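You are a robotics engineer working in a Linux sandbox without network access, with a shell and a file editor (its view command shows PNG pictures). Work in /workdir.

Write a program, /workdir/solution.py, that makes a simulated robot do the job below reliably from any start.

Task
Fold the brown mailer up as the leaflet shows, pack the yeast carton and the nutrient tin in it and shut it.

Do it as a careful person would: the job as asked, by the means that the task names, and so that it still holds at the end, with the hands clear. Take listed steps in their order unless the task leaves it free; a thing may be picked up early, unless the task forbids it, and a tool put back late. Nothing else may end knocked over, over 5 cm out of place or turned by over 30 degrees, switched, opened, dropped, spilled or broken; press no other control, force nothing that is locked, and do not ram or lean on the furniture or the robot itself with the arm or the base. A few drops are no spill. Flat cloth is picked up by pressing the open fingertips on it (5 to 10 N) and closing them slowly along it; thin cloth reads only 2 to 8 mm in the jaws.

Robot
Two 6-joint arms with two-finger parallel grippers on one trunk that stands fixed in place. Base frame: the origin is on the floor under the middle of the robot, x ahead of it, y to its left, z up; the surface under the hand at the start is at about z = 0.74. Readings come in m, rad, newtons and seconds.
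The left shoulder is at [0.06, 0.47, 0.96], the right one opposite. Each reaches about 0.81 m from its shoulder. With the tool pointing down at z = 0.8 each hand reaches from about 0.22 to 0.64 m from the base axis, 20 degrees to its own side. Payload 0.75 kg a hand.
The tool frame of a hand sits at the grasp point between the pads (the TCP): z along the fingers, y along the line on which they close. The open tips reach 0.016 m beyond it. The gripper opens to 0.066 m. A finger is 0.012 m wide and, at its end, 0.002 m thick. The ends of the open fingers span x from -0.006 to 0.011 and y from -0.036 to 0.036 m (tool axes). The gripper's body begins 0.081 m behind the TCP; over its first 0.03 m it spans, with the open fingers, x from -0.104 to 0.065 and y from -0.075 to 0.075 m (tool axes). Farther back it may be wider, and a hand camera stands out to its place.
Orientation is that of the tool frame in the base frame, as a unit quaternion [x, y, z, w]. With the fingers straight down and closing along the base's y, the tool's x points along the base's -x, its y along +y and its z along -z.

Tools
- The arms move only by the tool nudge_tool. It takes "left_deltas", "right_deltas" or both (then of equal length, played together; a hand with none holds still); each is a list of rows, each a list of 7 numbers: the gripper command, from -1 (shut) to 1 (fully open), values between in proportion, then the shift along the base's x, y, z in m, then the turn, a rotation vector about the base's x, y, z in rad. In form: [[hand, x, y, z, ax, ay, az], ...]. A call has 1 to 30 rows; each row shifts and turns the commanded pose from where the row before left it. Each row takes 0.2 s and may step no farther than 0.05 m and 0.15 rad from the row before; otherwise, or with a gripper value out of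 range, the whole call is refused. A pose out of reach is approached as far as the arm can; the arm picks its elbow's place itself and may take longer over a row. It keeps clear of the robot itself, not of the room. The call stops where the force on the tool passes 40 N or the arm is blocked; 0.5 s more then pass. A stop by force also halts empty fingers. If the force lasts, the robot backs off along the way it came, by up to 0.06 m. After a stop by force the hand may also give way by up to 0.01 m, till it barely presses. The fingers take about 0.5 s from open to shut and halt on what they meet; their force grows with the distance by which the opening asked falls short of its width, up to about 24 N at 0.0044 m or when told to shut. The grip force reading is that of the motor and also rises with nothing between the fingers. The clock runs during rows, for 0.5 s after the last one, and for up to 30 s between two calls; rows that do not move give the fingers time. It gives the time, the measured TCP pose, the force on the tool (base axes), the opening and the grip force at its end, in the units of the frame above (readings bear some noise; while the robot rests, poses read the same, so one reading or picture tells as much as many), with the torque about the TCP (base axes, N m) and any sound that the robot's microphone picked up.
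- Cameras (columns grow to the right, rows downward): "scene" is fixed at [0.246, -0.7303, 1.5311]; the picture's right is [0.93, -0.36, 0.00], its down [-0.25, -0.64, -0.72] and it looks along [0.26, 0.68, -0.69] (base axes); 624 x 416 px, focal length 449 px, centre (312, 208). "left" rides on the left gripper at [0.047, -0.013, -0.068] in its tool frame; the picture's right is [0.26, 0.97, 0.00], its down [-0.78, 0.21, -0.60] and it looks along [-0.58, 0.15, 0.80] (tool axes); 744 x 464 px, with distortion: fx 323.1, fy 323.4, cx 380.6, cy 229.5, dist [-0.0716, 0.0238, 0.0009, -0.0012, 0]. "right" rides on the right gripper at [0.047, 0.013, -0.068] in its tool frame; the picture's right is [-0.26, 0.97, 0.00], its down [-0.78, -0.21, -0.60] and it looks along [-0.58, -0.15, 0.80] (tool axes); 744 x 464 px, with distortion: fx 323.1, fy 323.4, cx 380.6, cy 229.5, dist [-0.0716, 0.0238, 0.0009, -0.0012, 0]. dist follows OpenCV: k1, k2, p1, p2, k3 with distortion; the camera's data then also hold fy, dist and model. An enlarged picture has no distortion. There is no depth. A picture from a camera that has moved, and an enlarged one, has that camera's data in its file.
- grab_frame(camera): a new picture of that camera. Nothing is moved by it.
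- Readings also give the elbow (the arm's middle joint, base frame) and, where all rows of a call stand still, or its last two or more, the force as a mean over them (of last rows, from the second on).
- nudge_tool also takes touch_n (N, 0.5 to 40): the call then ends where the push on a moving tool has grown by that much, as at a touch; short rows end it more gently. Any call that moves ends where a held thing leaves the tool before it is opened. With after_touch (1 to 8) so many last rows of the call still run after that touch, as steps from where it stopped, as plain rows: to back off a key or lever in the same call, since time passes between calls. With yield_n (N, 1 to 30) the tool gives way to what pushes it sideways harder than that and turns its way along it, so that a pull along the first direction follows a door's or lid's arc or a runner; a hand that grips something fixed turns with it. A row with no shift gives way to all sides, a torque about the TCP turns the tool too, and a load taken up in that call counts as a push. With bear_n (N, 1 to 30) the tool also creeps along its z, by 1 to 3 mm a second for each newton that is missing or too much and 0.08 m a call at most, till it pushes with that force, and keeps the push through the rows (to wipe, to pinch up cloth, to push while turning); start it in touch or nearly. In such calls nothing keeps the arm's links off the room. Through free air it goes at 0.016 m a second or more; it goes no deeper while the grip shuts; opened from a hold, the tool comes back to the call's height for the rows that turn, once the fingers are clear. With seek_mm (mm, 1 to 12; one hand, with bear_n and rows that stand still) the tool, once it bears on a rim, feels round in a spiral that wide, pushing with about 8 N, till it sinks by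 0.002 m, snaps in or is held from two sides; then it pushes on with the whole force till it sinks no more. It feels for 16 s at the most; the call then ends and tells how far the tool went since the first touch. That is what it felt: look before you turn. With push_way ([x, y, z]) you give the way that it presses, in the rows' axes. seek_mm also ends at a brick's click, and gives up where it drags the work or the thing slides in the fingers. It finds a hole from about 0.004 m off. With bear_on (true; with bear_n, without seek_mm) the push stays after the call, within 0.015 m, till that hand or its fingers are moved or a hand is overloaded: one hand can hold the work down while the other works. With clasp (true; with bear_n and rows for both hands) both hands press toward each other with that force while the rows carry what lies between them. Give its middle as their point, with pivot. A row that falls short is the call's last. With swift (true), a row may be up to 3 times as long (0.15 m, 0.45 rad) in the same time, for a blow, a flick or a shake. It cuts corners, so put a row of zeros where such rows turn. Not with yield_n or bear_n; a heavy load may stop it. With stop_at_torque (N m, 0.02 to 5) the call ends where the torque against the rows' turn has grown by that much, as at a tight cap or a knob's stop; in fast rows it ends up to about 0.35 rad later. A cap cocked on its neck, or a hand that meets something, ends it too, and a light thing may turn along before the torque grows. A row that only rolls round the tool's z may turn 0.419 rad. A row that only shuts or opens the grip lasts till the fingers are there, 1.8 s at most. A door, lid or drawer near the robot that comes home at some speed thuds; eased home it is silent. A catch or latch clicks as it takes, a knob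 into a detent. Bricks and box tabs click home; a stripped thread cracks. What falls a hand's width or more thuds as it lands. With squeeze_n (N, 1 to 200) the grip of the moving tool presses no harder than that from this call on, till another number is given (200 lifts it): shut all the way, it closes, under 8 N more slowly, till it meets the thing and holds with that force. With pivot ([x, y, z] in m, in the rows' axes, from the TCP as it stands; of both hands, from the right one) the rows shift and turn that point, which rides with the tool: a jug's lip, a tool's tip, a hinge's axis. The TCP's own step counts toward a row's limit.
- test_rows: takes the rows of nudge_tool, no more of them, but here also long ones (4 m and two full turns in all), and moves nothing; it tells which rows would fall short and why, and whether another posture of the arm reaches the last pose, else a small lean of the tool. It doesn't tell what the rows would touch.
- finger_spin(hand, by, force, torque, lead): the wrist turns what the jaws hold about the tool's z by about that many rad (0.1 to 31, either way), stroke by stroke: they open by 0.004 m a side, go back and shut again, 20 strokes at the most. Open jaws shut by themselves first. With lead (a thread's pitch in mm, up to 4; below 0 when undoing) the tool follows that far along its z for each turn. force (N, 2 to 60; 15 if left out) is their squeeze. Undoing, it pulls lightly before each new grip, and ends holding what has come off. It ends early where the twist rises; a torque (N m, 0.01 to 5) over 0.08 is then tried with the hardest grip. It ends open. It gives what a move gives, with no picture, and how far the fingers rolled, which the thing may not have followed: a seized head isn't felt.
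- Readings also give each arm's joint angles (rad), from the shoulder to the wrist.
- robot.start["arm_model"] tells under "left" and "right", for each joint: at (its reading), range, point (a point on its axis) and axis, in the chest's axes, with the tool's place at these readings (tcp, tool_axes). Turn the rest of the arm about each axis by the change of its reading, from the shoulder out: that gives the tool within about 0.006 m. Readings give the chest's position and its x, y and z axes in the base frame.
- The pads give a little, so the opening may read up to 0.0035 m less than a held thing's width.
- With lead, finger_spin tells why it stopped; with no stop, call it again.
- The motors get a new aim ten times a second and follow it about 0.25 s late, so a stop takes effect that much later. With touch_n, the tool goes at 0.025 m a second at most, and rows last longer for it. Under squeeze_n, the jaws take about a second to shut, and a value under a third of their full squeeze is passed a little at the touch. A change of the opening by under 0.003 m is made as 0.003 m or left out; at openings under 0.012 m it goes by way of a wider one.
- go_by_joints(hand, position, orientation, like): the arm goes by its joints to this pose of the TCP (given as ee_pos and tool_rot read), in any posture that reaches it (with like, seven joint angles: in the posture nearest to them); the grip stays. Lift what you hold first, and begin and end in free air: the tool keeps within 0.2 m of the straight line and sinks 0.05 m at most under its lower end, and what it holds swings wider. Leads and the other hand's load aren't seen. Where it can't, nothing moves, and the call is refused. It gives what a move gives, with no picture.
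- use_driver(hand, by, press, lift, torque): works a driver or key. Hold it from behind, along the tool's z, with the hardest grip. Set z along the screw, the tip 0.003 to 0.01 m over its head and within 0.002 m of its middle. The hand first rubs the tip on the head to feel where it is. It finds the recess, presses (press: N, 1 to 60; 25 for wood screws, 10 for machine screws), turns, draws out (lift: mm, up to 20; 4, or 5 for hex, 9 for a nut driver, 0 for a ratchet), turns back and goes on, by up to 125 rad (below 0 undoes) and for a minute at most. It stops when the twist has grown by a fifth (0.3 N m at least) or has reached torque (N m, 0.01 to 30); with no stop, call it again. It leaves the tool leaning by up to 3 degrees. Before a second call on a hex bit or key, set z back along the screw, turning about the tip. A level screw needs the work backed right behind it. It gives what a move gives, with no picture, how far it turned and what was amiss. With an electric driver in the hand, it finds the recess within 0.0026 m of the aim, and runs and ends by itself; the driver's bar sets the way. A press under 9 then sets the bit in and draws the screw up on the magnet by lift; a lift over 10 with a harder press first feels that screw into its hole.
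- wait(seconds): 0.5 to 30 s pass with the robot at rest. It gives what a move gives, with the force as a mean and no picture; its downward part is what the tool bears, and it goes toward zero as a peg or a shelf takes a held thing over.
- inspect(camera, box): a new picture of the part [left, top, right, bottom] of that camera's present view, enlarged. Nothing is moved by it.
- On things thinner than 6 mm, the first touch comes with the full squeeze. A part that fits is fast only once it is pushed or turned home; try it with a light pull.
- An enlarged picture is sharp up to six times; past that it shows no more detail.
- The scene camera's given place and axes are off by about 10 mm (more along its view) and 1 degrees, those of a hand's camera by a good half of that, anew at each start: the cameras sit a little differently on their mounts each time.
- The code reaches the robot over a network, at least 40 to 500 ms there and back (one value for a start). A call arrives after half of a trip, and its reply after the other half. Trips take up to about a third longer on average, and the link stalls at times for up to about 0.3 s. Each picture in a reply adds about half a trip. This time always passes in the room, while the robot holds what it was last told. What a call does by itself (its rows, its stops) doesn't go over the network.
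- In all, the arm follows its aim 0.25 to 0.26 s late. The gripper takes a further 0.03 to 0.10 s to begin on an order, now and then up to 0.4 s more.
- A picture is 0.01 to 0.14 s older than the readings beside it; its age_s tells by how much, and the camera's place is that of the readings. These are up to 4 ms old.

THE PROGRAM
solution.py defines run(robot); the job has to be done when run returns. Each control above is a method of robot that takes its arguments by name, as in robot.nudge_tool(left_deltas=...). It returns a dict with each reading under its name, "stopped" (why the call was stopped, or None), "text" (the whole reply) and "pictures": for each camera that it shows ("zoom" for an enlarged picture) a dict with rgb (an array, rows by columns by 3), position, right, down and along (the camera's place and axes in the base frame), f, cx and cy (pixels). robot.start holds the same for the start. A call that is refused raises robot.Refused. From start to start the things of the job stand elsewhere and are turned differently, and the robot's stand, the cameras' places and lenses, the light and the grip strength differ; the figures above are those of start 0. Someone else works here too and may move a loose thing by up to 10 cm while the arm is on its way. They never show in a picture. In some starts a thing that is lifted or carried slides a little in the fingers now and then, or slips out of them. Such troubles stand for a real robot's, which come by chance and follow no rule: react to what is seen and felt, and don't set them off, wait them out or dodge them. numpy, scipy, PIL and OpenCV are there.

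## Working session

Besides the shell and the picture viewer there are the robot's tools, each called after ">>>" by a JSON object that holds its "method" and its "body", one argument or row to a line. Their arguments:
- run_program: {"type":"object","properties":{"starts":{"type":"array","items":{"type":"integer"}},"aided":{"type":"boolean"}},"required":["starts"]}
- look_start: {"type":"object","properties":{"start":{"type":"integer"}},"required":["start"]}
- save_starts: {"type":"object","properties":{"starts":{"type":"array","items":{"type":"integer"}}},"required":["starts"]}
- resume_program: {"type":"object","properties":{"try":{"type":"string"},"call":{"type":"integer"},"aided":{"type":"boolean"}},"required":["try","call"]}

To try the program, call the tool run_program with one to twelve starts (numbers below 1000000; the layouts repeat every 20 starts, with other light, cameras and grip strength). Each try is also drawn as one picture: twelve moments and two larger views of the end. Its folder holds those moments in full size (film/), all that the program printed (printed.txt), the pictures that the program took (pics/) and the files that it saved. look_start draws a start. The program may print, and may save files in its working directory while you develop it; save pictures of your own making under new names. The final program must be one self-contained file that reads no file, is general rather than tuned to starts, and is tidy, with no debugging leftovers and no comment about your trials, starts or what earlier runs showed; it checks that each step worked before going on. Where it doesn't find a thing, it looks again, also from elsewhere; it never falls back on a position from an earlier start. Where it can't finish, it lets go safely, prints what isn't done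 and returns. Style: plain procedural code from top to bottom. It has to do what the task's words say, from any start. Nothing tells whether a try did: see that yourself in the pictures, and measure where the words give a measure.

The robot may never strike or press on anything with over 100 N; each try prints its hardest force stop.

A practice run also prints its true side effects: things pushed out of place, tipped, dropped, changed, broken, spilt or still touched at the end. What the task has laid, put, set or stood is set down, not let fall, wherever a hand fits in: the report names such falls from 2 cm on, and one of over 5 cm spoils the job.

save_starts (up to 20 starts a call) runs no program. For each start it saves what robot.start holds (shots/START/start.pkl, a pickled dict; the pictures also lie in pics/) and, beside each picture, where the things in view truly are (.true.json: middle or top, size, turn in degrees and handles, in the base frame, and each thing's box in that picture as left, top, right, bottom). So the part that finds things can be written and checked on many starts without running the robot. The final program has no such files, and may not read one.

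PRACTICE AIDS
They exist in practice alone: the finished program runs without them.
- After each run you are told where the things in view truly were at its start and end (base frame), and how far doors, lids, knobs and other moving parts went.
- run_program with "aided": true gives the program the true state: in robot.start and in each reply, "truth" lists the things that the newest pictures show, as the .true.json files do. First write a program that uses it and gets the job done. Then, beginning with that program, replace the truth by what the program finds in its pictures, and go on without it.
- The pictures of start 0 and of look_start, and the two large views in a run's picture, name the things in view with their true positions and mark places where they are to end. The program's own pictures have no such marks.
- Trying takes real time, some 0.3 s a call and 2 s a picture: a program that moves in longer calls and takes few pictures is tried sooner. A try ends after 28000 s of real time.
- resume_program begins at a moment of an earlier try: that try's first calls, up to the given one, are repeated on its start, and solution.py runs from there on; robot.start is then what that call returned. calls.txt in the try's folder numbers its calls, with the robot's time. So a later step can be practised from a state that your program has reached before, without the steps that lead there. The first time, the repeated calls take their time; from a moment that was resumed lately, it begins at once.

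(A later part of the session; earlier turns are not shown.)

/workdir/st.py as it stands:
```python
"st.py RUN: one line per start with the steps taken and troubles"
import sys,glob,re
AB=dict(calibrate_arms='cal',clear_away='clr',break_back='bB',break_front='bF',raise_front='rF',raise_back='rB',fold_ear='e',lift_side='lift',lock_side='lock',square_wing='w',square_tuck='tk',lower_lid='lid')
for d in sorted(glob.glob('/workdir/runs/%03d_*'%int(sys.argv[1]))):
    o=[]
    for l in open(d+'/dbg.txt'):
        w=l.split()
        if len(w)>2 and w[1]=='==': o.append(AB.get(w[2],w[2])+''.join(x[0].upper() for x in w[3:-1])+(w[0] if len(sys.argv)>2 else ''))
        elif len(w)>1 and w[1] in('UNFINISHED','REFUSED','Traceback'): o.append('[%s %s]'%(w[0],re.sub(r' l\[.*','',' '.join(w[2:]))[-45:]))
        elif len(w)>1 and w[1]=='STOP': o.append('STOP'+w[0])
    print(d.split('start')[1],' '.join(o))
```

>>> {"method": "run_program", "body": {
  "starts": [30,33,37,38,39,40,25,26],
  "aided": true
}}

```text
start 30: the program ran to its end; ended at 1180 s after 633 calls; force stops 0; side effects: none; picture: runs/062_start30/film.png
truly, at the start (base frame, m): brown mailer middle [0.269, 0.001, 0.741], turned -89.0 degrees; yeast carton middle [0.428, 0.313, 0.749], turned -61.0 degrees; brown mailer inside top [0.273, 0.001, 0.743], turned -89.0 degrees; nutrient tin middle [0.35, -0.369, 0.749], turned -141.0 degrees; brown mailer left back ear middle [0.358, 0.12, 0.741], turned to 0.0 degrees (shut 90.0, open 0.0); brown mailer left outer wall middle [0.267, 0.125, 0.741], turned to 0.0 degrees (shut 90.0, open 0.0); brown mailer left wall top middle [0.266, 0.159, 0.741], turned to 0.0 degrees (shut 90.0, open 0.0); brown mailer back wall middle [0.361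, 0.003, 0.741], turned to -0.0 degrees (shut 90.0, open 0.0); brown mailer left inner wall middle [0.266, 0.193, 0.741], turned to 0.0 degrees (shut 90.0, open 0.0); brown mailer left lid wing middle [0.451, 0.109, 0.741], turned to 0.0 degrees (shut 90.0, open 0.0); brown mailer lid middle [0.452, 0.005, 0.741], turned to -0.0 degrees (shut 90.0, open 0.0); brown mailer left front ear middle [0.176, 0.117, 0.741], turned to -0.0 degrees (shut 90.0, open 0.0); brown mailer right wall top middle [0.272, -0.156, 0.741], turned to 0.0 degrees (shut 90.0, open 0.0); brown mailer right inner wall middle [0.273, -0.19, 0.741], turned to 0.0 degrees (shut 90.0, open 0.0); brown mailer front wall middle [0.178, 0.0, 0.741], turned to 0.0 degrees (shut 90.0, open 0.0); brown mailer right back ear middle [0.362, -0.114, 0.741], turned to 0.0 degrees (shut 90.0, open 0.0)
truly, at the end (base frame, m): brown mailer left wall top middle [0.359, 0.18, 0.802], turned to 93.6 degrees (shut 90.0, open 0.0); brown mailer right wall top middle [0.353, 0.0, 0.802], turned to 94.0 degrees (shut 90.0, open 0.0); brown mailer left outer wall middle [0.359, 0.184, 0.772], turned to 89.6 degrees (shut 90.0, open 0.0); brown mailer right outer wall middle [0.353, -0.003, 0.772], turned to 89.6 degrees (shut 90.0, open 0.0); brown mailer left lid wing middle [0.359, 0.172, 0.778], turned to 90.7 degrees (shut 90.0, open 0.0); brown mailer right lid wing middle [0.353, 0.008, 0.778], turned to 90.2 degrees (shut 90.0, open 0.0); brown mailer left inner wall middle [0.359, 0.177, 0.772], turned to 85.7 degrees (shut 90.0, open 0.0); brown mailer right inner wall middle [0.353, 0.004, 0.772], turned to 85.3 degrees (shut 90.0, open 0.0); brown mailer lid middle [0.356, 0.09, 0.8], turned to 91.0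 degrees (shut 90.0, open 0.0); brown mailer front wall middle [0.294, 0.092, 0.772], turned to 89.1 degrees (shut 90.0, open 0.0); brown mailer tuck flap middle [0.297, 0.092, 0.771], turned to 88.6 degrees (shut 90.0, open 0.0); brown mailer back wall middle [0.417, 0.088, 0.772], turned to 91.2 degrees (shut 90.0, open 0.0); mailer leaflet middle [0.613, -0.349, 0.873], turned -80.0 degrees
truly, parts that move: brown mailer left back ear turns from 90 (shut) to 0 (open) degrees: 0 at the start, -0.9 to 144 on the way, 89.6 at the end; brown mailer left outer wall turns from 90 (shut) to 0 (open) degrees: 0 at the start, -0.1 to 90.4 on the way, 89.6 at the end; brown mailer left wall top turns from 90 (shut) to 0 (open) degrees: 0 at the start, 0 to 99 on the way, 93.6 at the end; brown mailer back wall turns from 90 (shut) to 0 (open) degrees: -0 at the start, -0 to 91.2 on the way, 91.2 at the end; brown mailer left inner wall turns from 90 (shut) to 0 (open) degrees: 0 at the start, 0 to 109.3 on the way, 85.7 at the end; brown mailer left lid wing turns from 90 (shut) to 0 (open) degrees: 0 at the start, 0 to 157.6 on the way, 90.7 at the end; brown mailer lid turns from 90 (shut) to 0 (open) degrees: -0 at the start, -6.8 to 91 on the way, 91 at the end; brown mailer left front ear turns from 90 (shut) to 0 (open) degrees: -0 at the start, -27.5 to 149.4 on the way, 89.5 at the end
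The mailer is folded, packed and shut.

start 33: the program ran to its end; ended at 1760 s after 892 calls; force stops 0; side effects: none; picture: runs/062_start33/film.png
truly, at the start (base frame, m): brown mailer middle [0.277, -0.053, 0.741], turned -82.0 degrees; yeast carton middle [0.363, 0.313, 0.749], turned 116.0 degrees; brown mailer inside top [0.281, -0.053, 0.743], turned -82.0 degrees; nutrient tin middle [0.371, -0.415, 0.749], turned -22.0 degrees; mailer leaflet middle [0.588, -0.387, 0.873], turned -91.0 degrees; brown mailer left back ear middle [0.35, 0.076, 0.741], turned to 0.0 degrees (shut 90.0, open 0.0); brown mailer left outer wall middle [0.259, 0.069, 0.741], turned to 0.0 degrees (shut 90.0, open 0.0); brown mailer left wall top middle [0.255, 0.103, 0.741], turned to 0.0 degrees (shut 90.0, open 0.0); brown mailer left lid wing middle [0.444, 0.077, 0.741], turned to 0.0 degrees (shut 90.0, open 0.0); brown mailer left inner wall middle [0.25, 0.136, 0.741], turned to 0.0 degrees (shut 90.0, open 0.0); brown mailer back wall middle [0.369, -0.04, 0.741], turned to -0.0 degrees (shut 90.0, open 0.0); brown mailer lid middle [0.458, -0.027, 0.741], turned to -0.0 degrees (shut 90.0, open 0.0); brown mailer left front ear middle [0.171, 0.05, 0.741], turned to -0.0 degrees (shut 90.0, open 0.0); brown mailer right inner wall middle [0.305, -0.243, 0.741], turned to 0.0 degrees (shut 90.0, open 0.0); brown mailer right back ear middle [0.384, -0.156, 0.741], turned to 0.0 degrees (shut 90.0, open 0.0); brown mailer front wall middle [0.187, -0.067, 0.741], turned to 0.0 degrees (shut 90.0, open 0.0)
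truly, at the end (base frame, m): brown mailer middle [0.364, 0.098, 0.741], turned -91.0 degrees; yeast carton middle [0.362, 0.462, 0.749], turned 91.0 degrees; brown mailer inside top [0.368, 0.098, 0.743], turned -91.0 degrees; nutrient tin middle [0.371, -0.415, 0.749], turned -22.0 degrees; brown mailer right lid wing middle [0.455, -0.007, 0.86], turned to -0.1 degrees (shut 90.0, open 0.0); brown mailer left lid wing middle [0.457, 0.202, 0.86], turned to 0.1 degrees (shut 90.0, open 0.0); brown mailer left inner wall middle [0.365, 0.204, 0.805], turned to 68.8 degrees (shut 90.0, open 0.0); brown mailer left wall top middle [0.365, 0.232, 0.791], turned to 41.6 degrees (shut 90.0, open 0.0); brown mailer left outer wall middle [0.365, 0.212, 0.765], turned to 48.8 degrees (shut 90.0, open 0.0); brown mailer left front ear middle [0.329, 0.19, 0.772], turned to 86.5 degrees (shut 90.0, open 0.0); brown mailer left back ear middle [0.406, 0.19, 0.776], turned to 84.6 degrees (shut 90.0, open 0.0); brown mailer right front ear middle [0.327, 0.007, 0.772], turned to 86.1 degrees (shut 90.0, open 0.0); brown mailer right inner wall middle [0.362, -0.093, 0.743], turned to 0.1 degrees (shut 90.0, open 0.0); brown mailer right back ear middle [0.405, 0.0, 0.776], turned to 73.0 degrees (shut 90.0, open 0.0); brown mailer tuck flap middle [0.481, 0.097, 0.941], turned to -0.3 degrees (shut 90.0, open 0.0); brown mailer right wall top middle [0.363, -0.06, 0.742], turned to 0.4 degrees (shut 90.0, open 0.0)
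truly, parts that move: brown mailer left back ear turns from 90 (shut) to 0 (open) degrees: 0 at the start, -0.8 to 145.7 on the way, 84.6 at the end; brown mailer left outer wall turns from 90 (shut) to 0 (open) degrees: 0 at the start, -0.1 to 90.4 on the way, 48.8 at the end; brown mailer left wall top turns from 90 (shut) to 0 (open) degrees: 0 at the start, 0 to 74.1 on the way, 41.6 at the end; brown mailer left lid wing turns from 90 (shut) to 0 (open) degrees: 0 at the start, -3.4 to 8.6 on the way, 0.1 at the end; brown mailer left inner wall turns from 90 (shut) to 0 (open) degrees: 0 at the start, 0 to 115.8 on the way, 68.8 at the end; brown mailer back wall turns from 90 (shut) to 0 (open) degrees: -0 at the start, -0 to 91.4 on the way, 77.8 at the end; brown mailer lid turns from 90 (shut) to 0 (open) degrees: -0 at the start, -4.7 to 15.1 on the way, -4.7 at the end; brown mailer left front ear turns from 90 (shut) to 0 (open) degrees: -0 at the start, -25.1 to 148.2 on the way, 86.5 at the end
Not done: folding the mailer, packing the yeast carton, packing the nutrient tin, shutting the lid (the left inner panel would not stay as it was folded).

start 37: the program ran to its end; ended at 1456 s after 692 calls; force stops 0; side effects: none; picture: runs/062_start37/film.png
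truly, at the start (base frame, m): brown mailer middle [0.288, 0.029, 0.741], turned -72.0 degrees; yeast carton middle [0.343, 0.436, 0.749], turned 56.0 degrees; brown mailer inside top [0.292, 0.03, 0.743], turned -72.0 degrees; nutrient tin middle [0.469, -0.165, 0.749], turned -50.0 degrees; brown mailer left back ear middle [0.339, 0.168, 0.741], turned to 0.0 degrees (shut 90.0, open 0.0); brown mailer left lid wing middle [0.431, 0.184, 0.741], turned to 0.0 degrees (shut 90.0, open 0.0); brown mailer right outer wall middle [0.325, -0.089, 0.741], turned to 0.0 degrees (shut 90.0, open 0.0); brown mailer right wall top middle [0.336, -0.121, 0.741], turned to 0.0 degrees (shut 90.0, open 0.0); brown mailer right back ear middle [0.41, -0.055, 0.741], turned to 0.0 degrees (shut 90.0, open 0.0); brown mailer right inner wall middle [0.346, -0.153, 0.741], turned to 0.0 degrees (shut 90.0, open 0.0); brown mailer left wall top middle [0.24, 0.179, 0.741], turned to 0.0 degrees (shut 90.0, open 0.0); brown mailer left outer wall middle [0.25, 0.147, 0.741], turned to 0.0 degrees (shut 90.0, open 0.0); brown mailer left inner wall middle [0.23, 0.211, 0.741], turned to 0.0 degrees (shut 90.0, open 0.0); brown mailer right front ear middle [0.237, -0.11, 0.741], turned to -0.0 degrees (shut 90.0, open 0.0); brown mailer back wall middle [0.376, 0.057, 0.741], turned to -0.0 degrees (shut 90.0, open 0.0); brown mailer lid middle [0.462, 0.084, 0.741], turned to -0.0 degrees (shut 90.0, open 0.0)
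truly, at the end (base frame, m): brown mailer left wall top middle [0.367, 0.177, 0.802], turned to 94.1 degrees (shut 90.0, open 0.0); brown mailer right wall top middle [0.36, -0.003, 0.802], turned to 94.1 degrees (shut 90.0, open 0.0); brown mailer left outer wall middle [0.367, 0.181, 0.772], turned to 89.6 degrees (shut 90.0, open 0.0); brown mailer left lid wing middle [0.367, 0.169, 0.778], turned to 91.0 degrees (shut 90.0, open 0.0); brown mailer left inner wall middle [0.367, 0.174, 0.772], turned to 85.2 degrees (shut 90.0, open 0.0); brown mailer right outer wall middle [0.36, -0.006, 0.772], turned to 89.6 degrees (shut 90.0, open 0.0); brown mailer right lid wing middle [0.361, 0.006, 0.778], turned to 91.4 degrees (shut 90.0, open 0.0); brown mailer right inner wall middle [0.36, 0.001, 0.772], turned to 85.2 degrees (shut 90.0, open 0.0); brown mailer lid middle [0.364, 0.087, 0.8], turned to 91.0 degrees (shut 90.0, open 0.0); brown mailer front wall middle [0.302, 0.09, 0.772], turned to 89.2 degrees (shut 90.0, open 0.0); brown mailer tuck flap middle [0.305, 0.09, 0.771], turned to 88.6 degrees (shut 90.0, open 0.0); brown mailer back wall middle [0.425, 0.085, 0.772], turned to 91.2 degrees (shut 90.0, open 0.0); mailer leaflet middle [0.661, -0.369, 0.873], turned -90.0 degrees
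truly, parts that move: brown mailer left back ear turns from 90 (shut) to 0 (open) degrees: 0 at the start, -0.8 to 143 on the way, 89.6 at the end; brown mailer left lid wing turns from 90 (shut) to 0 (open) degrees: 0 at the start, 0 to 156.5 on the way, 91 at the end; brown mailer right outer wall turns from 90 (shut) to 0 (open) degrees: 0 at the start, 0 to 90.5 on the way, 89.6 at the end; brown mailer right wall top turns from 90 (shut) to 0 (open) degrees: 0 at the start, -0.2 to 98.4 on the way, 94.1 at the end; brown mailer right back ear turns from 90 (shut) to 0 (open) degrees: 0 at the start, -0.8 to 149 on the way, 90 at the end; brown mailer right inner wall turns from 90 (shut) to 0 (open) degrees: 0 at the start, 0 to 102.4 on the way, 85.2 at the end; brown mailer left wall top turns from 90 (shut) to 0 (open) degrees: 0 at the start, 0 to 98.1 on the way, 94.1 at the end; brown mailer left outer wall turns from 90 (shut) to 0 (open) degrees: 0 at the start, -0.1 to 90.4 on the way, 89.6 at the end
The mailer is folded, packed and shut.

start 38: the program ran to its end; ended at 1257 s after 659 calls; force stops 0; side effects: none; picture: runs/062_start38/film.png
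truly, at the start (base frame, m): brown mailer middle [0.313, -0.033, 0.741], turned -60.0 degrees; yeast carton middle [0.396, 0.275, 0.749], turned 107.0 degrees; brown mailer inside top [0.316, -0.031, 0.743], turned -60.0 degrees; nutrient tin middle [0.278, -0.319, 0.749], turned -65.0 degrees; brown mailer right wall top middle [0.391, -0.17, 0.741], turned to 0.0 degrees (shut 90.0, open 0.0); brown mailer right inner wall middle [0.407, -0.199, 0.741], turned to 0.0 degrees (shut 90.0, open 0.0); brown mailer right outer wall middle [0.374, -0.141, 0.741], turned to 0.0 degrees (shut 90.0, open 0.0); brown mailer right front ear middle [0.292, -0.18, 0.741], turned to -0.0 degrees (shut 90.0, open 0.0); brown mailer left back ear middle [0.334, 0.114, 0.741], turned to 0.0 degrees (shut 90.0, open 0.0); brown mailer right back ear middle [0.45, -0.09, 0.741], turned to 0.0 degrees (shut 90.0, open 0.0); brown mailer left lid wing middle [0.421, 0.149, 0.741], turned to 0.0 degrees (shut 90.0, open 0.0); brown mailer back wall middle [0.393, 0.013, 0.741], turned to -0.0 degrees (shut 90.0, open 0.0); brown mailer left outer wall middle [0.252, 0.075, 0.741], turned to 0.0 degrees (shut 90.0, open 0.0); brown mailer left wall top middle [0.235, 0.104, 0.741], turned to 0.0 degrees (shut 90.0, open 0.0); brown mailer lid middle [0.472, 0.057, 0.741], turned to -0.0 degrees (shut 90.0, open 0.0); brown mailer front wall middle [0.233, -0.078, 0.741], turned to 0.0 degrees (shut 90.0, open 0.0)
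truly, at the end (base frame, m): brown mailer left wall top middle [0.363, 0.174, 0.802], turned to 94.0 degrees (shut 90.0, open 0.0); brown mailer right wall top middle [0.346, -0.006, 0.802], turned to 94.1 degrees (shut 90.0, open 0.0); brown mailer left outer wall middle [0.363, 0.177, 0.772], turned to 89.6 degrees (shut 90.0, open 0.0); brown mailer left lid wing middle [0.362, 0.166, 0.778], turned to 90.5 degrees (shut 90.0, open 0.0); brown mailer right outer wall middle [0.346, -0.009, 0.772], turned to 89.6 degrees (shut 90.0, open 0.0); brown mailer right lid wing middle [0.347, 0.003, 0.778], turned to 91.0 degrees (shut 90.0, open 0.0); brown mailer left inner wall middle [0.362, 0.17, 0.772], turned to 85.3 degrees (shut 90.0, open 0.0); brown mailer right inner wall middle [0.346, -0.002, 0.772], turned to 85.2 degrees (shut 90.0, open 0.0); brown mailer lid middle [0.355, 0.084, 0.8], turned to 91.0 degrees (shut 90.0, open 0.0); brown mailer front wall middle [0.293, 0.09, 0.772], turned to 89.2 degrees (shut 90.0, open 0.0); brown mailer tuck flap middle [0.296, 0.09, 0.771], turned to 88.6 degrees (shut 90.0, open 0.0); brown mailer back wall middle [0.415, 0.079, 0.772], turned to 91.2 degrees (shut 90.0, open 0.0); mailer leaflet middle [0.597, -0.365, 0.873], turned -85.0 degrees
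truly, parts that move: brown mailer right wall top turns from 90 (shut) to 0 (open) degrees: 0 at the start, -0.2 to 99.2 on the way, 94.1 at the end; brown mailer right inner wall turns from 90 (shut) to 0 (open) degrees: 0 at the start, -0.1 to 104.8 on the way, 85.2 at the end; brown mailer right outer wall turns from 90 (shut) to 0 (open) degrees: 0 at the start, -0.1 to 90.5 on the way, 89.6 at the end; brown mailer right front ear turns from 90 (shut) to 0 (open) degrees: -0 at the start, -27.8 to 145.2 on the way, 89.5 at the end; brown mailer left back ear turns from 90 (shut) to 0 (open) degrees: 0 at the start, -0.9 to 147.1 on the way, 89.6 at the end; brown mailer right back ear turns from 90 (shut) to 0 (open) degrees: 0 at the start, -5.3 to 147.5 on the way, 90.2 at the end; brown mailer left lid wing turns from 90 (shut) to 0 (open) degrees: 0 at the start, 0 to 157.5 on the way, 90.5 at the end; brown mailer back wall turns from 90 (shut) to 0 (open) degrees: -0 at the start, -0 to 91.3 on the way, 91.2 at the end
The mailer is folded, packed and shut.

start 39: the program ran to its end; ended at 1456 s after 766 calls; force stops 0; side effects: none; picture: runs/062_start39/film.png
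truly, at the start (base frame, m): brown mailer middle [0.284, -0.024, 0.741], turned -83.0 degrees; yeast carton middle [0.32, 0.316, 0.749], turned -159.0 degrees; brown mailer inside top [0.288, -0.023, 0.743], turned -83.0 degrees; nutrient tin middle [0.445, -0.204, 0.749], turned 13.0 degrees; brown mailer right outer wall middle [0.3, -0.147, 0.741], turned to 0.0 degrees (shut 90.0, open 0.0); brown mailer right wall top middle [0.305, -0.18, 0.741], turned to 0.0 degrees (shut 90.0, open 0.0); brown mailer right back ear middle [0.389, -0.128, 0.741], turned to 0.0 degrees (shut 90.0, open 0.0); brown mailer right inner wall middle [0.309, -0.213, 0.741], turned to 0.0 degrees (shut 90.0, open 0.0); brown mailer left back ear middle [0.359, 0.104, 0.741], turned to 0.0 degrees (shut 90.0, open 0.0); brown mailer right front ear middle [0.209, -0.152, 0.741], turned to -0.0 degrees (shut 90.0, open 0.0); brown mailer left lid wing middle [0.453, 0.104, 0.741], turned to 0.0 degrees (shut 90.0, open 0.0); brown mailer back wall middle [0.376, -0.012, 0.741], turned to -0.0 degrees (shut 90.0, open 0.0); brown mailer left inner wall middle [0.26, 0.166, 0.741], turned to 0.0 degrees (shut 90.0, open 0.0); brown mailer left wall top middle [0.264, 0.133, 0.741], turned to 0.0 degrees (shut 90.0, open 0.0); brown mailer left outer wall middle [0.268, 0.099, 0.741], turned to 0.0 degrees (shut 90.0, open 0.0); brown mailer right lid wing middle [0.48, -0.104, 0.741], turned to 0.0 degrees (shut 90.0, open 0.0)
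truly, at the end (base frame, m): brown mailer right wall top middle [0.358, -0.001, 0.802], turned to 93.3 degrees (shut 90.0, open 0.0); brown mailer left wall top middle [0.363, 0.179, 0.802], turned to 93.7 degrees (shut 90.0, open 0.0); brown mailer right outer wall middle [0.358, -0.004, 0.772], turned to 89.6 degrees (shut 90.0, open 0.0); brown mailer left outer wall middle [0.363, 0.183, 0.772], turned to 89.6 degrees (shut 90.0, open 0.0); brown mailer left lid wing middle [0.362, 0.171, 0.778], turned to 90.8 degrees (shut 90.0, open 0.0); brown mailer right lid wing middle [0.358, 0.008, 0.778], turned to 91.3 degrees (shut 90.0, open 0.0); brown mailer right inner wall middle [0.358, 0.003, 0.772], turned to 86.0 degrees (shut 90.0, open 0.0); brown mailer left inner wall middle [0.363, 0.175, 0.772], turned to 85.6 degrees (shut 90.0, open 0.0); brown mailer lid middle [0.361, 0.089, 0.801], turned to 90.1 degrees (shut 90.0, open 0.0); brown mailer tuck flap middle [0.302, 0.09, 0.773], turned to 89.5 degrees (shut 90.0, open 0.0); brown mailer front wall middle [0.299, 0.091, 0.772], turned to 89.1 degrees (shut 90.0, open 0.0); brown mailer back wall middle [0.421, 0.088, 0.772], turned to 91.2 degrees (shut 90.0, open 0.0); mailer leaflet middle [0.628, -0.4, 0.873], turned -96.0 degrees
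truly, parts that move: brown mailer right outer wall turns from 90 (shut) to 0 (open) degrees: 0 at the start, -0.4 to 90.5 on the way, 89.6 at the end; brown mailer right wall top turns from 90 (shut) to 0 (open) degrees: 0 at the start, -0.3 to 99.3 on the way, 93.3 at the end; brown mailer right back ear turns from 90 (shut) to 0 (open) degrees: 0 at the start, -5.6 to 149.4 on the way, 90 at the end; brown mailer right inner wall turns from 90 (shut) to 0 (open) degrees: 0 at the start, -1 to 110.2 on the way, 86 at the end; brown mailer left back ear turns from 90 (shut) to 0 (open) degrees: 0 at the start, -0.8 to 144.6 on the way, 89.6 at the end; brown mailer right front ear turns from 90 (shut) to 0 (open) degrees: -0 at the start, -31.3 to 148.5 on the way, 89.5 at the end; brown mailer left lid wing turns from 90 (shut) to 0 (open) degrees: 0 at the start, 0 to 157.6 on the way, 90.8 at the end; brown mailer back wall turns from 90 (shut) to 0 (open) degrees: -0 at the start, -0 to 91.3 on the way, 91.2 at the end
The mailer is folded, packed and shut.

start 40: the program ran to its end; ended at 1319 s after 714 calls; force stops 0; side effects: none; picture: runs/062_start40/film.png
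truly, at the start (base frame, m): brown mailer middle [0.336, 0.055, 0.741], turned -100.0 degrees; yeast carton middle [0.536, 0.36, 0.749], turned -179.0 degrees; brown mailer inside top [0.34, 0.054, 0.743], turned -100.0 degrees; nutrient tin middle [0.466, -0.263, 0.749], turned 156.0 degrees; brown mailer left outer wall middle [0.357, 0.177, 0.741], turned to 0.0 degrees (shut 90.0, open 0.0); brown mailer left wall top middle [0.363, 0.21, 0.741], turned to 0.0 degrees (shut 90.0, open 0.0); brown mailer left back ear middle [0.445, 0.155, 0.741], turned to 0.0 degrees (shut 90.0, open 0.0); brown mailer right outer wall middle [0.314, -0.067, 0.741], turned to 0.0 degrees (shut 90.0, open 0.0); brown mailer left inner wall middle [0.369, 0.243, 0.741], turned to 0.0 degrees (shut 90.0, open 0.0); brown mailer right wall top middle [0.309, -0.101, 0.741], turned to 0.0 degrees (shut 90.0, open 0.0); brown mailer right inner wall middle [0.303, -0.134, 0.741], turned to 0.0 degrees (shut 90.0, open 0.0); brown mailer right back ear middle [0.405, -0.076, 0.741], turned to 0.0 degrees (shut 90.0, open 0.0); brown mailer left front ear middle [0.267, 0.186, 0.741], turned to -0.0 degrees (shut 90.0, open 0.0); brown mailer back wall middle [0.427, 0.039, 0.741], turned to -0.0 degrees (shut 90.0, open 0.0); brown mailer left lid wing middle [0.535, 0.126, 0.741], turned to 0.0 degrees (shut 90.0, open 0.0); brown mailer front wall middle [0.245, 0.071, 0.741], turned to 0.0 degrees (shut 90.0, open 0.0)
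truly, at the end (base frame, m): brown mailer left wall top middle [0.354, 0.179, 0.802], turned to 93.5 degrees (shut 90.0, open 0.0); brown mailer right wall top middle [0.355, -0.001, 0.802], turned to 93.2 degrees (shut 90.0, open 0.0); brown mailer left outer wall middle [0.354, 0.183, 0.772], turned to 89.6 degrees (shut 90.0, open 0.0); brown mailer left lid wing middle [0.354, 0.171, 0.778], turned to 90.6 degrees (shut 90.0, open 0.0); brown mailer right outer wall middle [0.355, -0.004, 0.772], turned to 89.6 degrees (shut 90.0, open 0.0); brown mailer right lid wing middle [0.355, 0.007, 0.778], turned to 90.0 degrees (shut 90.0, open 0.0); brown mailer left inner wall middle [0.354, 0.176, 0.772], turned to 85.8 degrees (shut 90.0, open 0.0); brown mailer right inner wall middle [0.355, 0.003, 0.772], turned to 86.1 degrees (shut 90.0, open 0.0); brown mailer lid middle [0.355, 0.089, 0.8], turned to 91.1 degrees (shut 90.0, open 0.0); brown mailer front wall middle [0.292, 0.089, 0.772], turned to 89.2 degrees (shut 90.0, open 0.0); brown mailer tuck flap middle [0.295, 0.089, 0.771], turned to 88.5 degrees (shut 90.0, open 0.0); brown mailer back wall middle [0.415, 0.09, 0.772], turned to 91.1 degrees (shut 90.0, open 0.0); mailer leaflet middle [0.655, -0.309, 0.873], turned -82.0 degrees
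truly, parts that move: brown mailer left outer wall turns from 90 (shut) to 0 (open) degrees: 0 at the start, -0.1 to 90.5 on the way, 89.6 at the end; brown mailer left wall top turns from 90 (shut) to 0 (open) degrees: 0 at the start, 0 to 98.8 on the way, 93.5 at the end; brown mailer left back ear turns from 90 (shut) to 0 (open) degrees: 0 at the start, -5.4 to 145.9 on the way, 89.6 at the end; brown mailer right outer wall turns from 90 (shut) to 0 (open) degrees: 0 at the start, -0.1 to 90.5 on the way, 89.6 at the end; brown mailer left inner wall turns from 90 (shut) to 0 (open) degrees: 0 at the start, 0 to 109.6 on the way, 85.8 at the end; brown mailer right wall top turns from 90 (shut) to 0 (open) degrees: 0 at the start, -0.2 to 99.4 on the way, 93.2 at the end; brown mailer right inner wall turns from 90 (shut) to 0 (open) degrees: 0 at the start, -0.5 to 108.8 on the way, 86.1 at the end; brown mailer right back ear turns from 90 (shut) to 0 (open) degrees: 0 at the start, -5.4 to 145 on the way, 89.5 at the end
The mailer is folded, packed and shut.

start 25: the program ran to its end; ended at 1484 s after 719 calls; force stops 0; side effects: none; picture: runs/062_start25/film.png
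truly, at the start (base frame, m): brown mailer middle [0.332, 0.095, 0.741], turned -88.0 degrees; yeast carton middle [0.532, 0.331, 0.749], turned -99.0 degrees; brown mailer inside top [0.336, 0.095, 0.743], turned -88.0 degrees; nutrient tin middle [0.427, -0.234, 0.749], turned 111.0 degrees; brown mailer right inner wall middle [0.338, -0.096, 0.741], turned to 0.0 degrees (shut 90.0, open 0.0); brown mailer right wall top middle [0.337, -0.063, 0.741], turned to 0.0 degrees (shut 90.0, open 0.0); brown mailer right back ear middle [0.426, -0.02, 0.741], turned to 0.0 degrees (shut 90.0, open 0.0); brown mailer right outer wall middle [0.336, -0.029, 0.741], turned to 0.0 degrees (shut 90.0, open 0.0); brown mailer left outer wall middle [0.329, 0.219, 0.741], turned to 0.0 degrees (shut 90.0, open 0.0); brown mailer left wall top middle [0.328, 0.253, 0.741], turned to 0.0 degrees (shut 90.0, open 0.0); brown mailer left back ear middle [0.42, 0.214, 0.741], turned to 0.0 degrees (shut 90.0, open 0.0); brown mailer left inner wall middle [0.327, 0.286, 0.741], turned to 0.0 degrees (shut 90.0, open 0.0); brown mailer right lid wing middle [0.519, -0.005, 0.741], turned to 0.0 degrees (shut 90.0, open 0.0); brown mailer left front ear middle [0.239, 0.21, 0.741], turned to -0.0 degrees (shut 90.0, open 0.0); brown mailer right front ear middle [0.245, -0.025, 0.741], turned to -0.0 degrees (shut 90.0, open 0.0); brown mailer back wall middle [0.425, 0.097, 0.741], turned to -0.0 degrees (shut 90.0, open 0.0)
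truly, at the end (base frame, m): brown mailer left wall top middle [0.346, 0.18, 0.802], turned to 93.7 degrees (shut 90.0, open 0.0); brown mailer right wall top middle [0.345, 0.0, 0.802], turned to 92.8 degrees (shut 90.0, open 0.0); brown mailer left outer wall middle [0.346, 0.183, 0.772], turned to 89.6 degrees (shut 90.0, open 0.0); brown mailer left lid wing middle [0.346, 0.172, 0.778], turned to 90.4 degrees (shut 90.0, open 0.0); brown mailer right outer wall middle [0.345, -0.004, 0.772], turned to 89.6 degrees (shut 90.0, open 0.0); brown mailer right lid wing middle [0.345, 0.008, 0.778], turned to 90.7 degrees (shut 90.0, open 0.0); brown mailer left inner wall middle [0.346, 0.176, 0.772], turned to 85.6 degrees (shut 90.0, open 0.0); brown mailer right inner wall middle [0.345, 0.003, 0.772], turned to 86.5 degrees (shut 90.0, open 0.0); brown mailer lid middle [0.346, 0.09, 0.8], turned to 91.0 degrees (shut 90.0, open 0.0); brown mailer front wall middle [0.284, 0.09, 0.772], turned to 89.2 degrees (shut 90.0, open 0.0); brown mailer tuck flap middle [0.287, 0.09, 0.771], turned to 88.6 degrees (shut 90.0, open 0.0); brown mailer back wall middle [0.407, 0.089, 0.772], turned to 91.2 degrees (shut 90.0, open 0.0); mailer leaflet middle [0.649, -0.277, 0.873], turned -102.0 degrees
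truly, parts that move: brown mailer right inner wall turns from 90 (shut) to 0 (open) degrees: 0 at the start, 0 to 109.5 on the way, 86.5 at the end; brown mailer right wall top turns from 90 (shut) to 0 (open) degrees: 0 at the start, -0.2 to 99.3 on the way, 92.8 at the end; brown mailer right back ear turns from 90 (shut) to 0 (open) degrees: 0 at the start, -1 to 146.4 on the way, 90 at the end; brown mailer right outer wall turns from 90 (shut) to 0 (open) degrees: 0 at the start, -0.2 to 90.5 on the way, 89.6 at the end; brown mailer left outer wall turns from 90 (shut) to 0 (open) degrees: 0 at the start, -0.1 to 90.4 on the way, 89.6 at the end; brown mailer left wall top turns from 90 (shut) to 0 (open) degrees: 0 at the start, 0 to 98.2 on the way, 93.7 at the end; brown mailer left back ear turns from 90 (shut) to 0 (open) degrees: 0 at the start, -4.9 to 142.7 on the way, 89.6 at the end; brown mailer left inner wall turns from 90 (shut) to 0 (open) degrees: 0 at the start, 0 to 109.5 on the way, 85.6 at the end
The mailer is folded, packed and shut.

start 26: the program ran to its end; ended at 1292 s after 697 calls; force stops 0; side effects: none; picture: runs/062_start26/film.png
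truly, at the start (base frame, m): brown mailer middle [0.327, -0.086, 0.741], turned -90.0 degrees; yeast carton middle [0.403, 0.198, 0.749], turned 10.0 degrees; brown mailer inside top [0.331, -0.086, 0.743], turned -90.0 degrees; nutrient tin middle [0.498, -0.334, 0.749], turned -38.0 degrees; brown mailer left outer wall middle [0.326, 0.038, 0.741], turned to 0.0 degrees (shut 90.0, open 0.0); brown mailer left wall top middle [0.326, 0.072, 0.741], turned to 0.0 degrees (shut 90.0, open 0.0); brown mailer left front ear middle [0.235, 0.031, 0.741], turned to -0.0 degrees (shut 90.0, open 0.0); brown mailer left inner wall middle [0.326, 0.105, 0.741], turned to 0.0 degrees (shut 90.0, open 0.0); brown mailer left back ear middle [0.417, 0.032, 0.741], turned to 0.0 degrees (shut 90.0, open 0.0); brown mailer front wall middle [0.235, -0.087, 0.741], turned to 0.0 degrees (shut 90.0, open 0.0); brown mailer right inner wall middle [0.328, -0.277, 0.741], turned to 0.0 degrees (shut 90.0, open 0.0); brown mailer right wall top middle [0.327, -0.244, 0.741], turned to 0.0 degrees (shut 90.0, open 0.0); brown mailer right back ear middle [0.418, -0.203, 0.741], turned to 0.0 degrees (shut 90.0, open 0.0); brown mailer right outer wall middle [0.327, -0.21, 0.741], turned to 0.0 degrees (shut 90.0, open 0.0); brown mailer back wall middle [0.419, -0.086, 0.741], turned to -0.0 degrees (shut 90.0, open 0.0); brown mailer right lid wing middle [0.511, -0.19, 0.741], turned to 0.0 degrees (shut 90.0, open 0.0)
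truly, at the end (base frame, m): brown mailer left wall top middle [0.351, 0.177, 0.802], turned to 92.8 degrees (shut 90.0, open 0.0); brown mailer right wall top middle [0.356, -0.004, 0.802], turned to 93.5 degrees (shut 90.0, open 0.0); brown mailer left outer wall middle [0.351, 0.18, 0.772], turned to 89.6 degrees (shut 90.0, open 0.0); brown mailer left lid wing middle [0.351, 0.168, 0.778], turned to 90.7 degrees (shut 90.0, open 0.0); brown mailer right outer wall middle [0.357, -0.007, 0.772], turned to 89.6 degrees (shut 90.0, open 0.0); brown mailer left inner wall middle [0.351, 0.173, 0.772], turned to 86.5 degrees (shut 90.0, open 0.0); brown mailer right lid wing middle [0.356, 0.004, 0.778], turned to 89.2 degrees (shut 90.0, open 0.0); brown mailer right inner wall middle [0.356, 0.0, 0.772], turned to 85.8 degrees (shut 90.0, open 0.0); brown mailer lid middle [0.354, 0.086, 0.8], turned to 91.0 degrees (shut 90.0, open 0.0); brown mailer front wall middle [0.292, 0.085, 0.772], turned to 89.1 degrees (shut 90.0, open 0.0); brown mailer tuck flap middle [0.295, 0.085, 0.771], turned to 88.6 degrees (shut 90.0, open 0.0); brown mailer back wall middle [0.414, 0.088, 0.772], turned to 91.2 degrees (shut 90.0, open 0.0)
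truly, parts that move: brown mailer left outer wall turns from 90 (shut) to 0 (open) degrees: 0 at the start, -0.1 to 90.4 on the way, 89.6 at the end; brown mailer left wall top turns from 90 (shut) to 0 (open) degrees: 0 at the start, 0 to 98.3 on the way, 92.8 at the end; brown mailer left front ear turns from 90 (shut) to 0 (open) degrees: -0 at the start, -23 to 148.8 on the way, 89.5 at the end; brown mailer left inner wall turns from 90 (shut) to 0 (open) degrees: 0 at the start, 0 to 109.9 on the way, 86.5 at the end; brown mailer left back ear turns from 90 (shut) to 0 (open) degrees: 0 at the start, -0.9 to 142.8 on the way, 89.6 at the end; brown mailer front wall turns from 90 (shut) to 0 (open) degrees: 0 at the start, 0 to 146.4 on the way, 89.1 at the end; brown mailer right inner wall turns from 90 (shut) to 0 (open) degrees: 0 at the start, -0.6 to 109.3 on the way, 85.8 at the end; brown mailer right wall top turns from 90 (shut) to 0 (open) degrees: 0 at the start, -0.2 to 99 on the way, 93.5 at the end
The mailer is folded, packed and shut.
```

```bash
cd /workdir; python3 st.py 62
```

```text
25 cal clrYC clrNT cal bB bB bF rF rB eLB eRB eRF eLF liftL lockL seatL STOP#436 liftR lockR seatR STOP#514 packYC packNT wR wL tk lid end
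26 cal clrYC clrNT cal bB bB bF rF rB eLB eRB eRF eLF liftL lockL seatL STOP#389 liftR lockR seatR packYC packNT wR wL tk lid end
30 cal clrYC clrNT cal bB bB bF rF rB eLB eRB eRF eLF liftL lockL seatL STOP#370 liftR lockR seatR packYC packNT wR wL tk lid end
33 cal clrYC clrNT cal bB bB bF rF rB eLB eRB eRF eLF liftL lockL seatL lockL seatL lockL seatL lockL STOP#590 seatL lockL seatL lockL seatL lockL seatL STOP#843 end
37 cal clrYC clrNT cal bB bB bF rF rB eLB eRB eRF eLF liftL lockL seatL STOP#416 liftR lockR seatR STOP#492 packYC packNT wR wL tk lid end
38 cal clrYC clrNT cal bB bB bF rF rB eLB eRB eRF eLF liftL lockL seatL STOP#381 liftR lockR seatR STOP#471 packYC packNT wR wL tk lid end
39 cal clrYC clrNT cal bB bB bF rF rB eLB eRB eRF eLF liftL [#383 de fell back flat lift_side:89 raise_side:312] liftL lockL seatL STOP#468 liftR lockR seatR STOP#548 packYC packNT wR wL tk lid STOP#747 end
40 cal clrYC clrNT cal bB bB bF rF rB eLB eRB eRF eLF liftL lockL seatL STOP#385 liftR lockR seatR STOP#488 packYC packNT wR wL tk lid [#663  on the side wall lower_lid:154 hold_ridge:62] lid end
```

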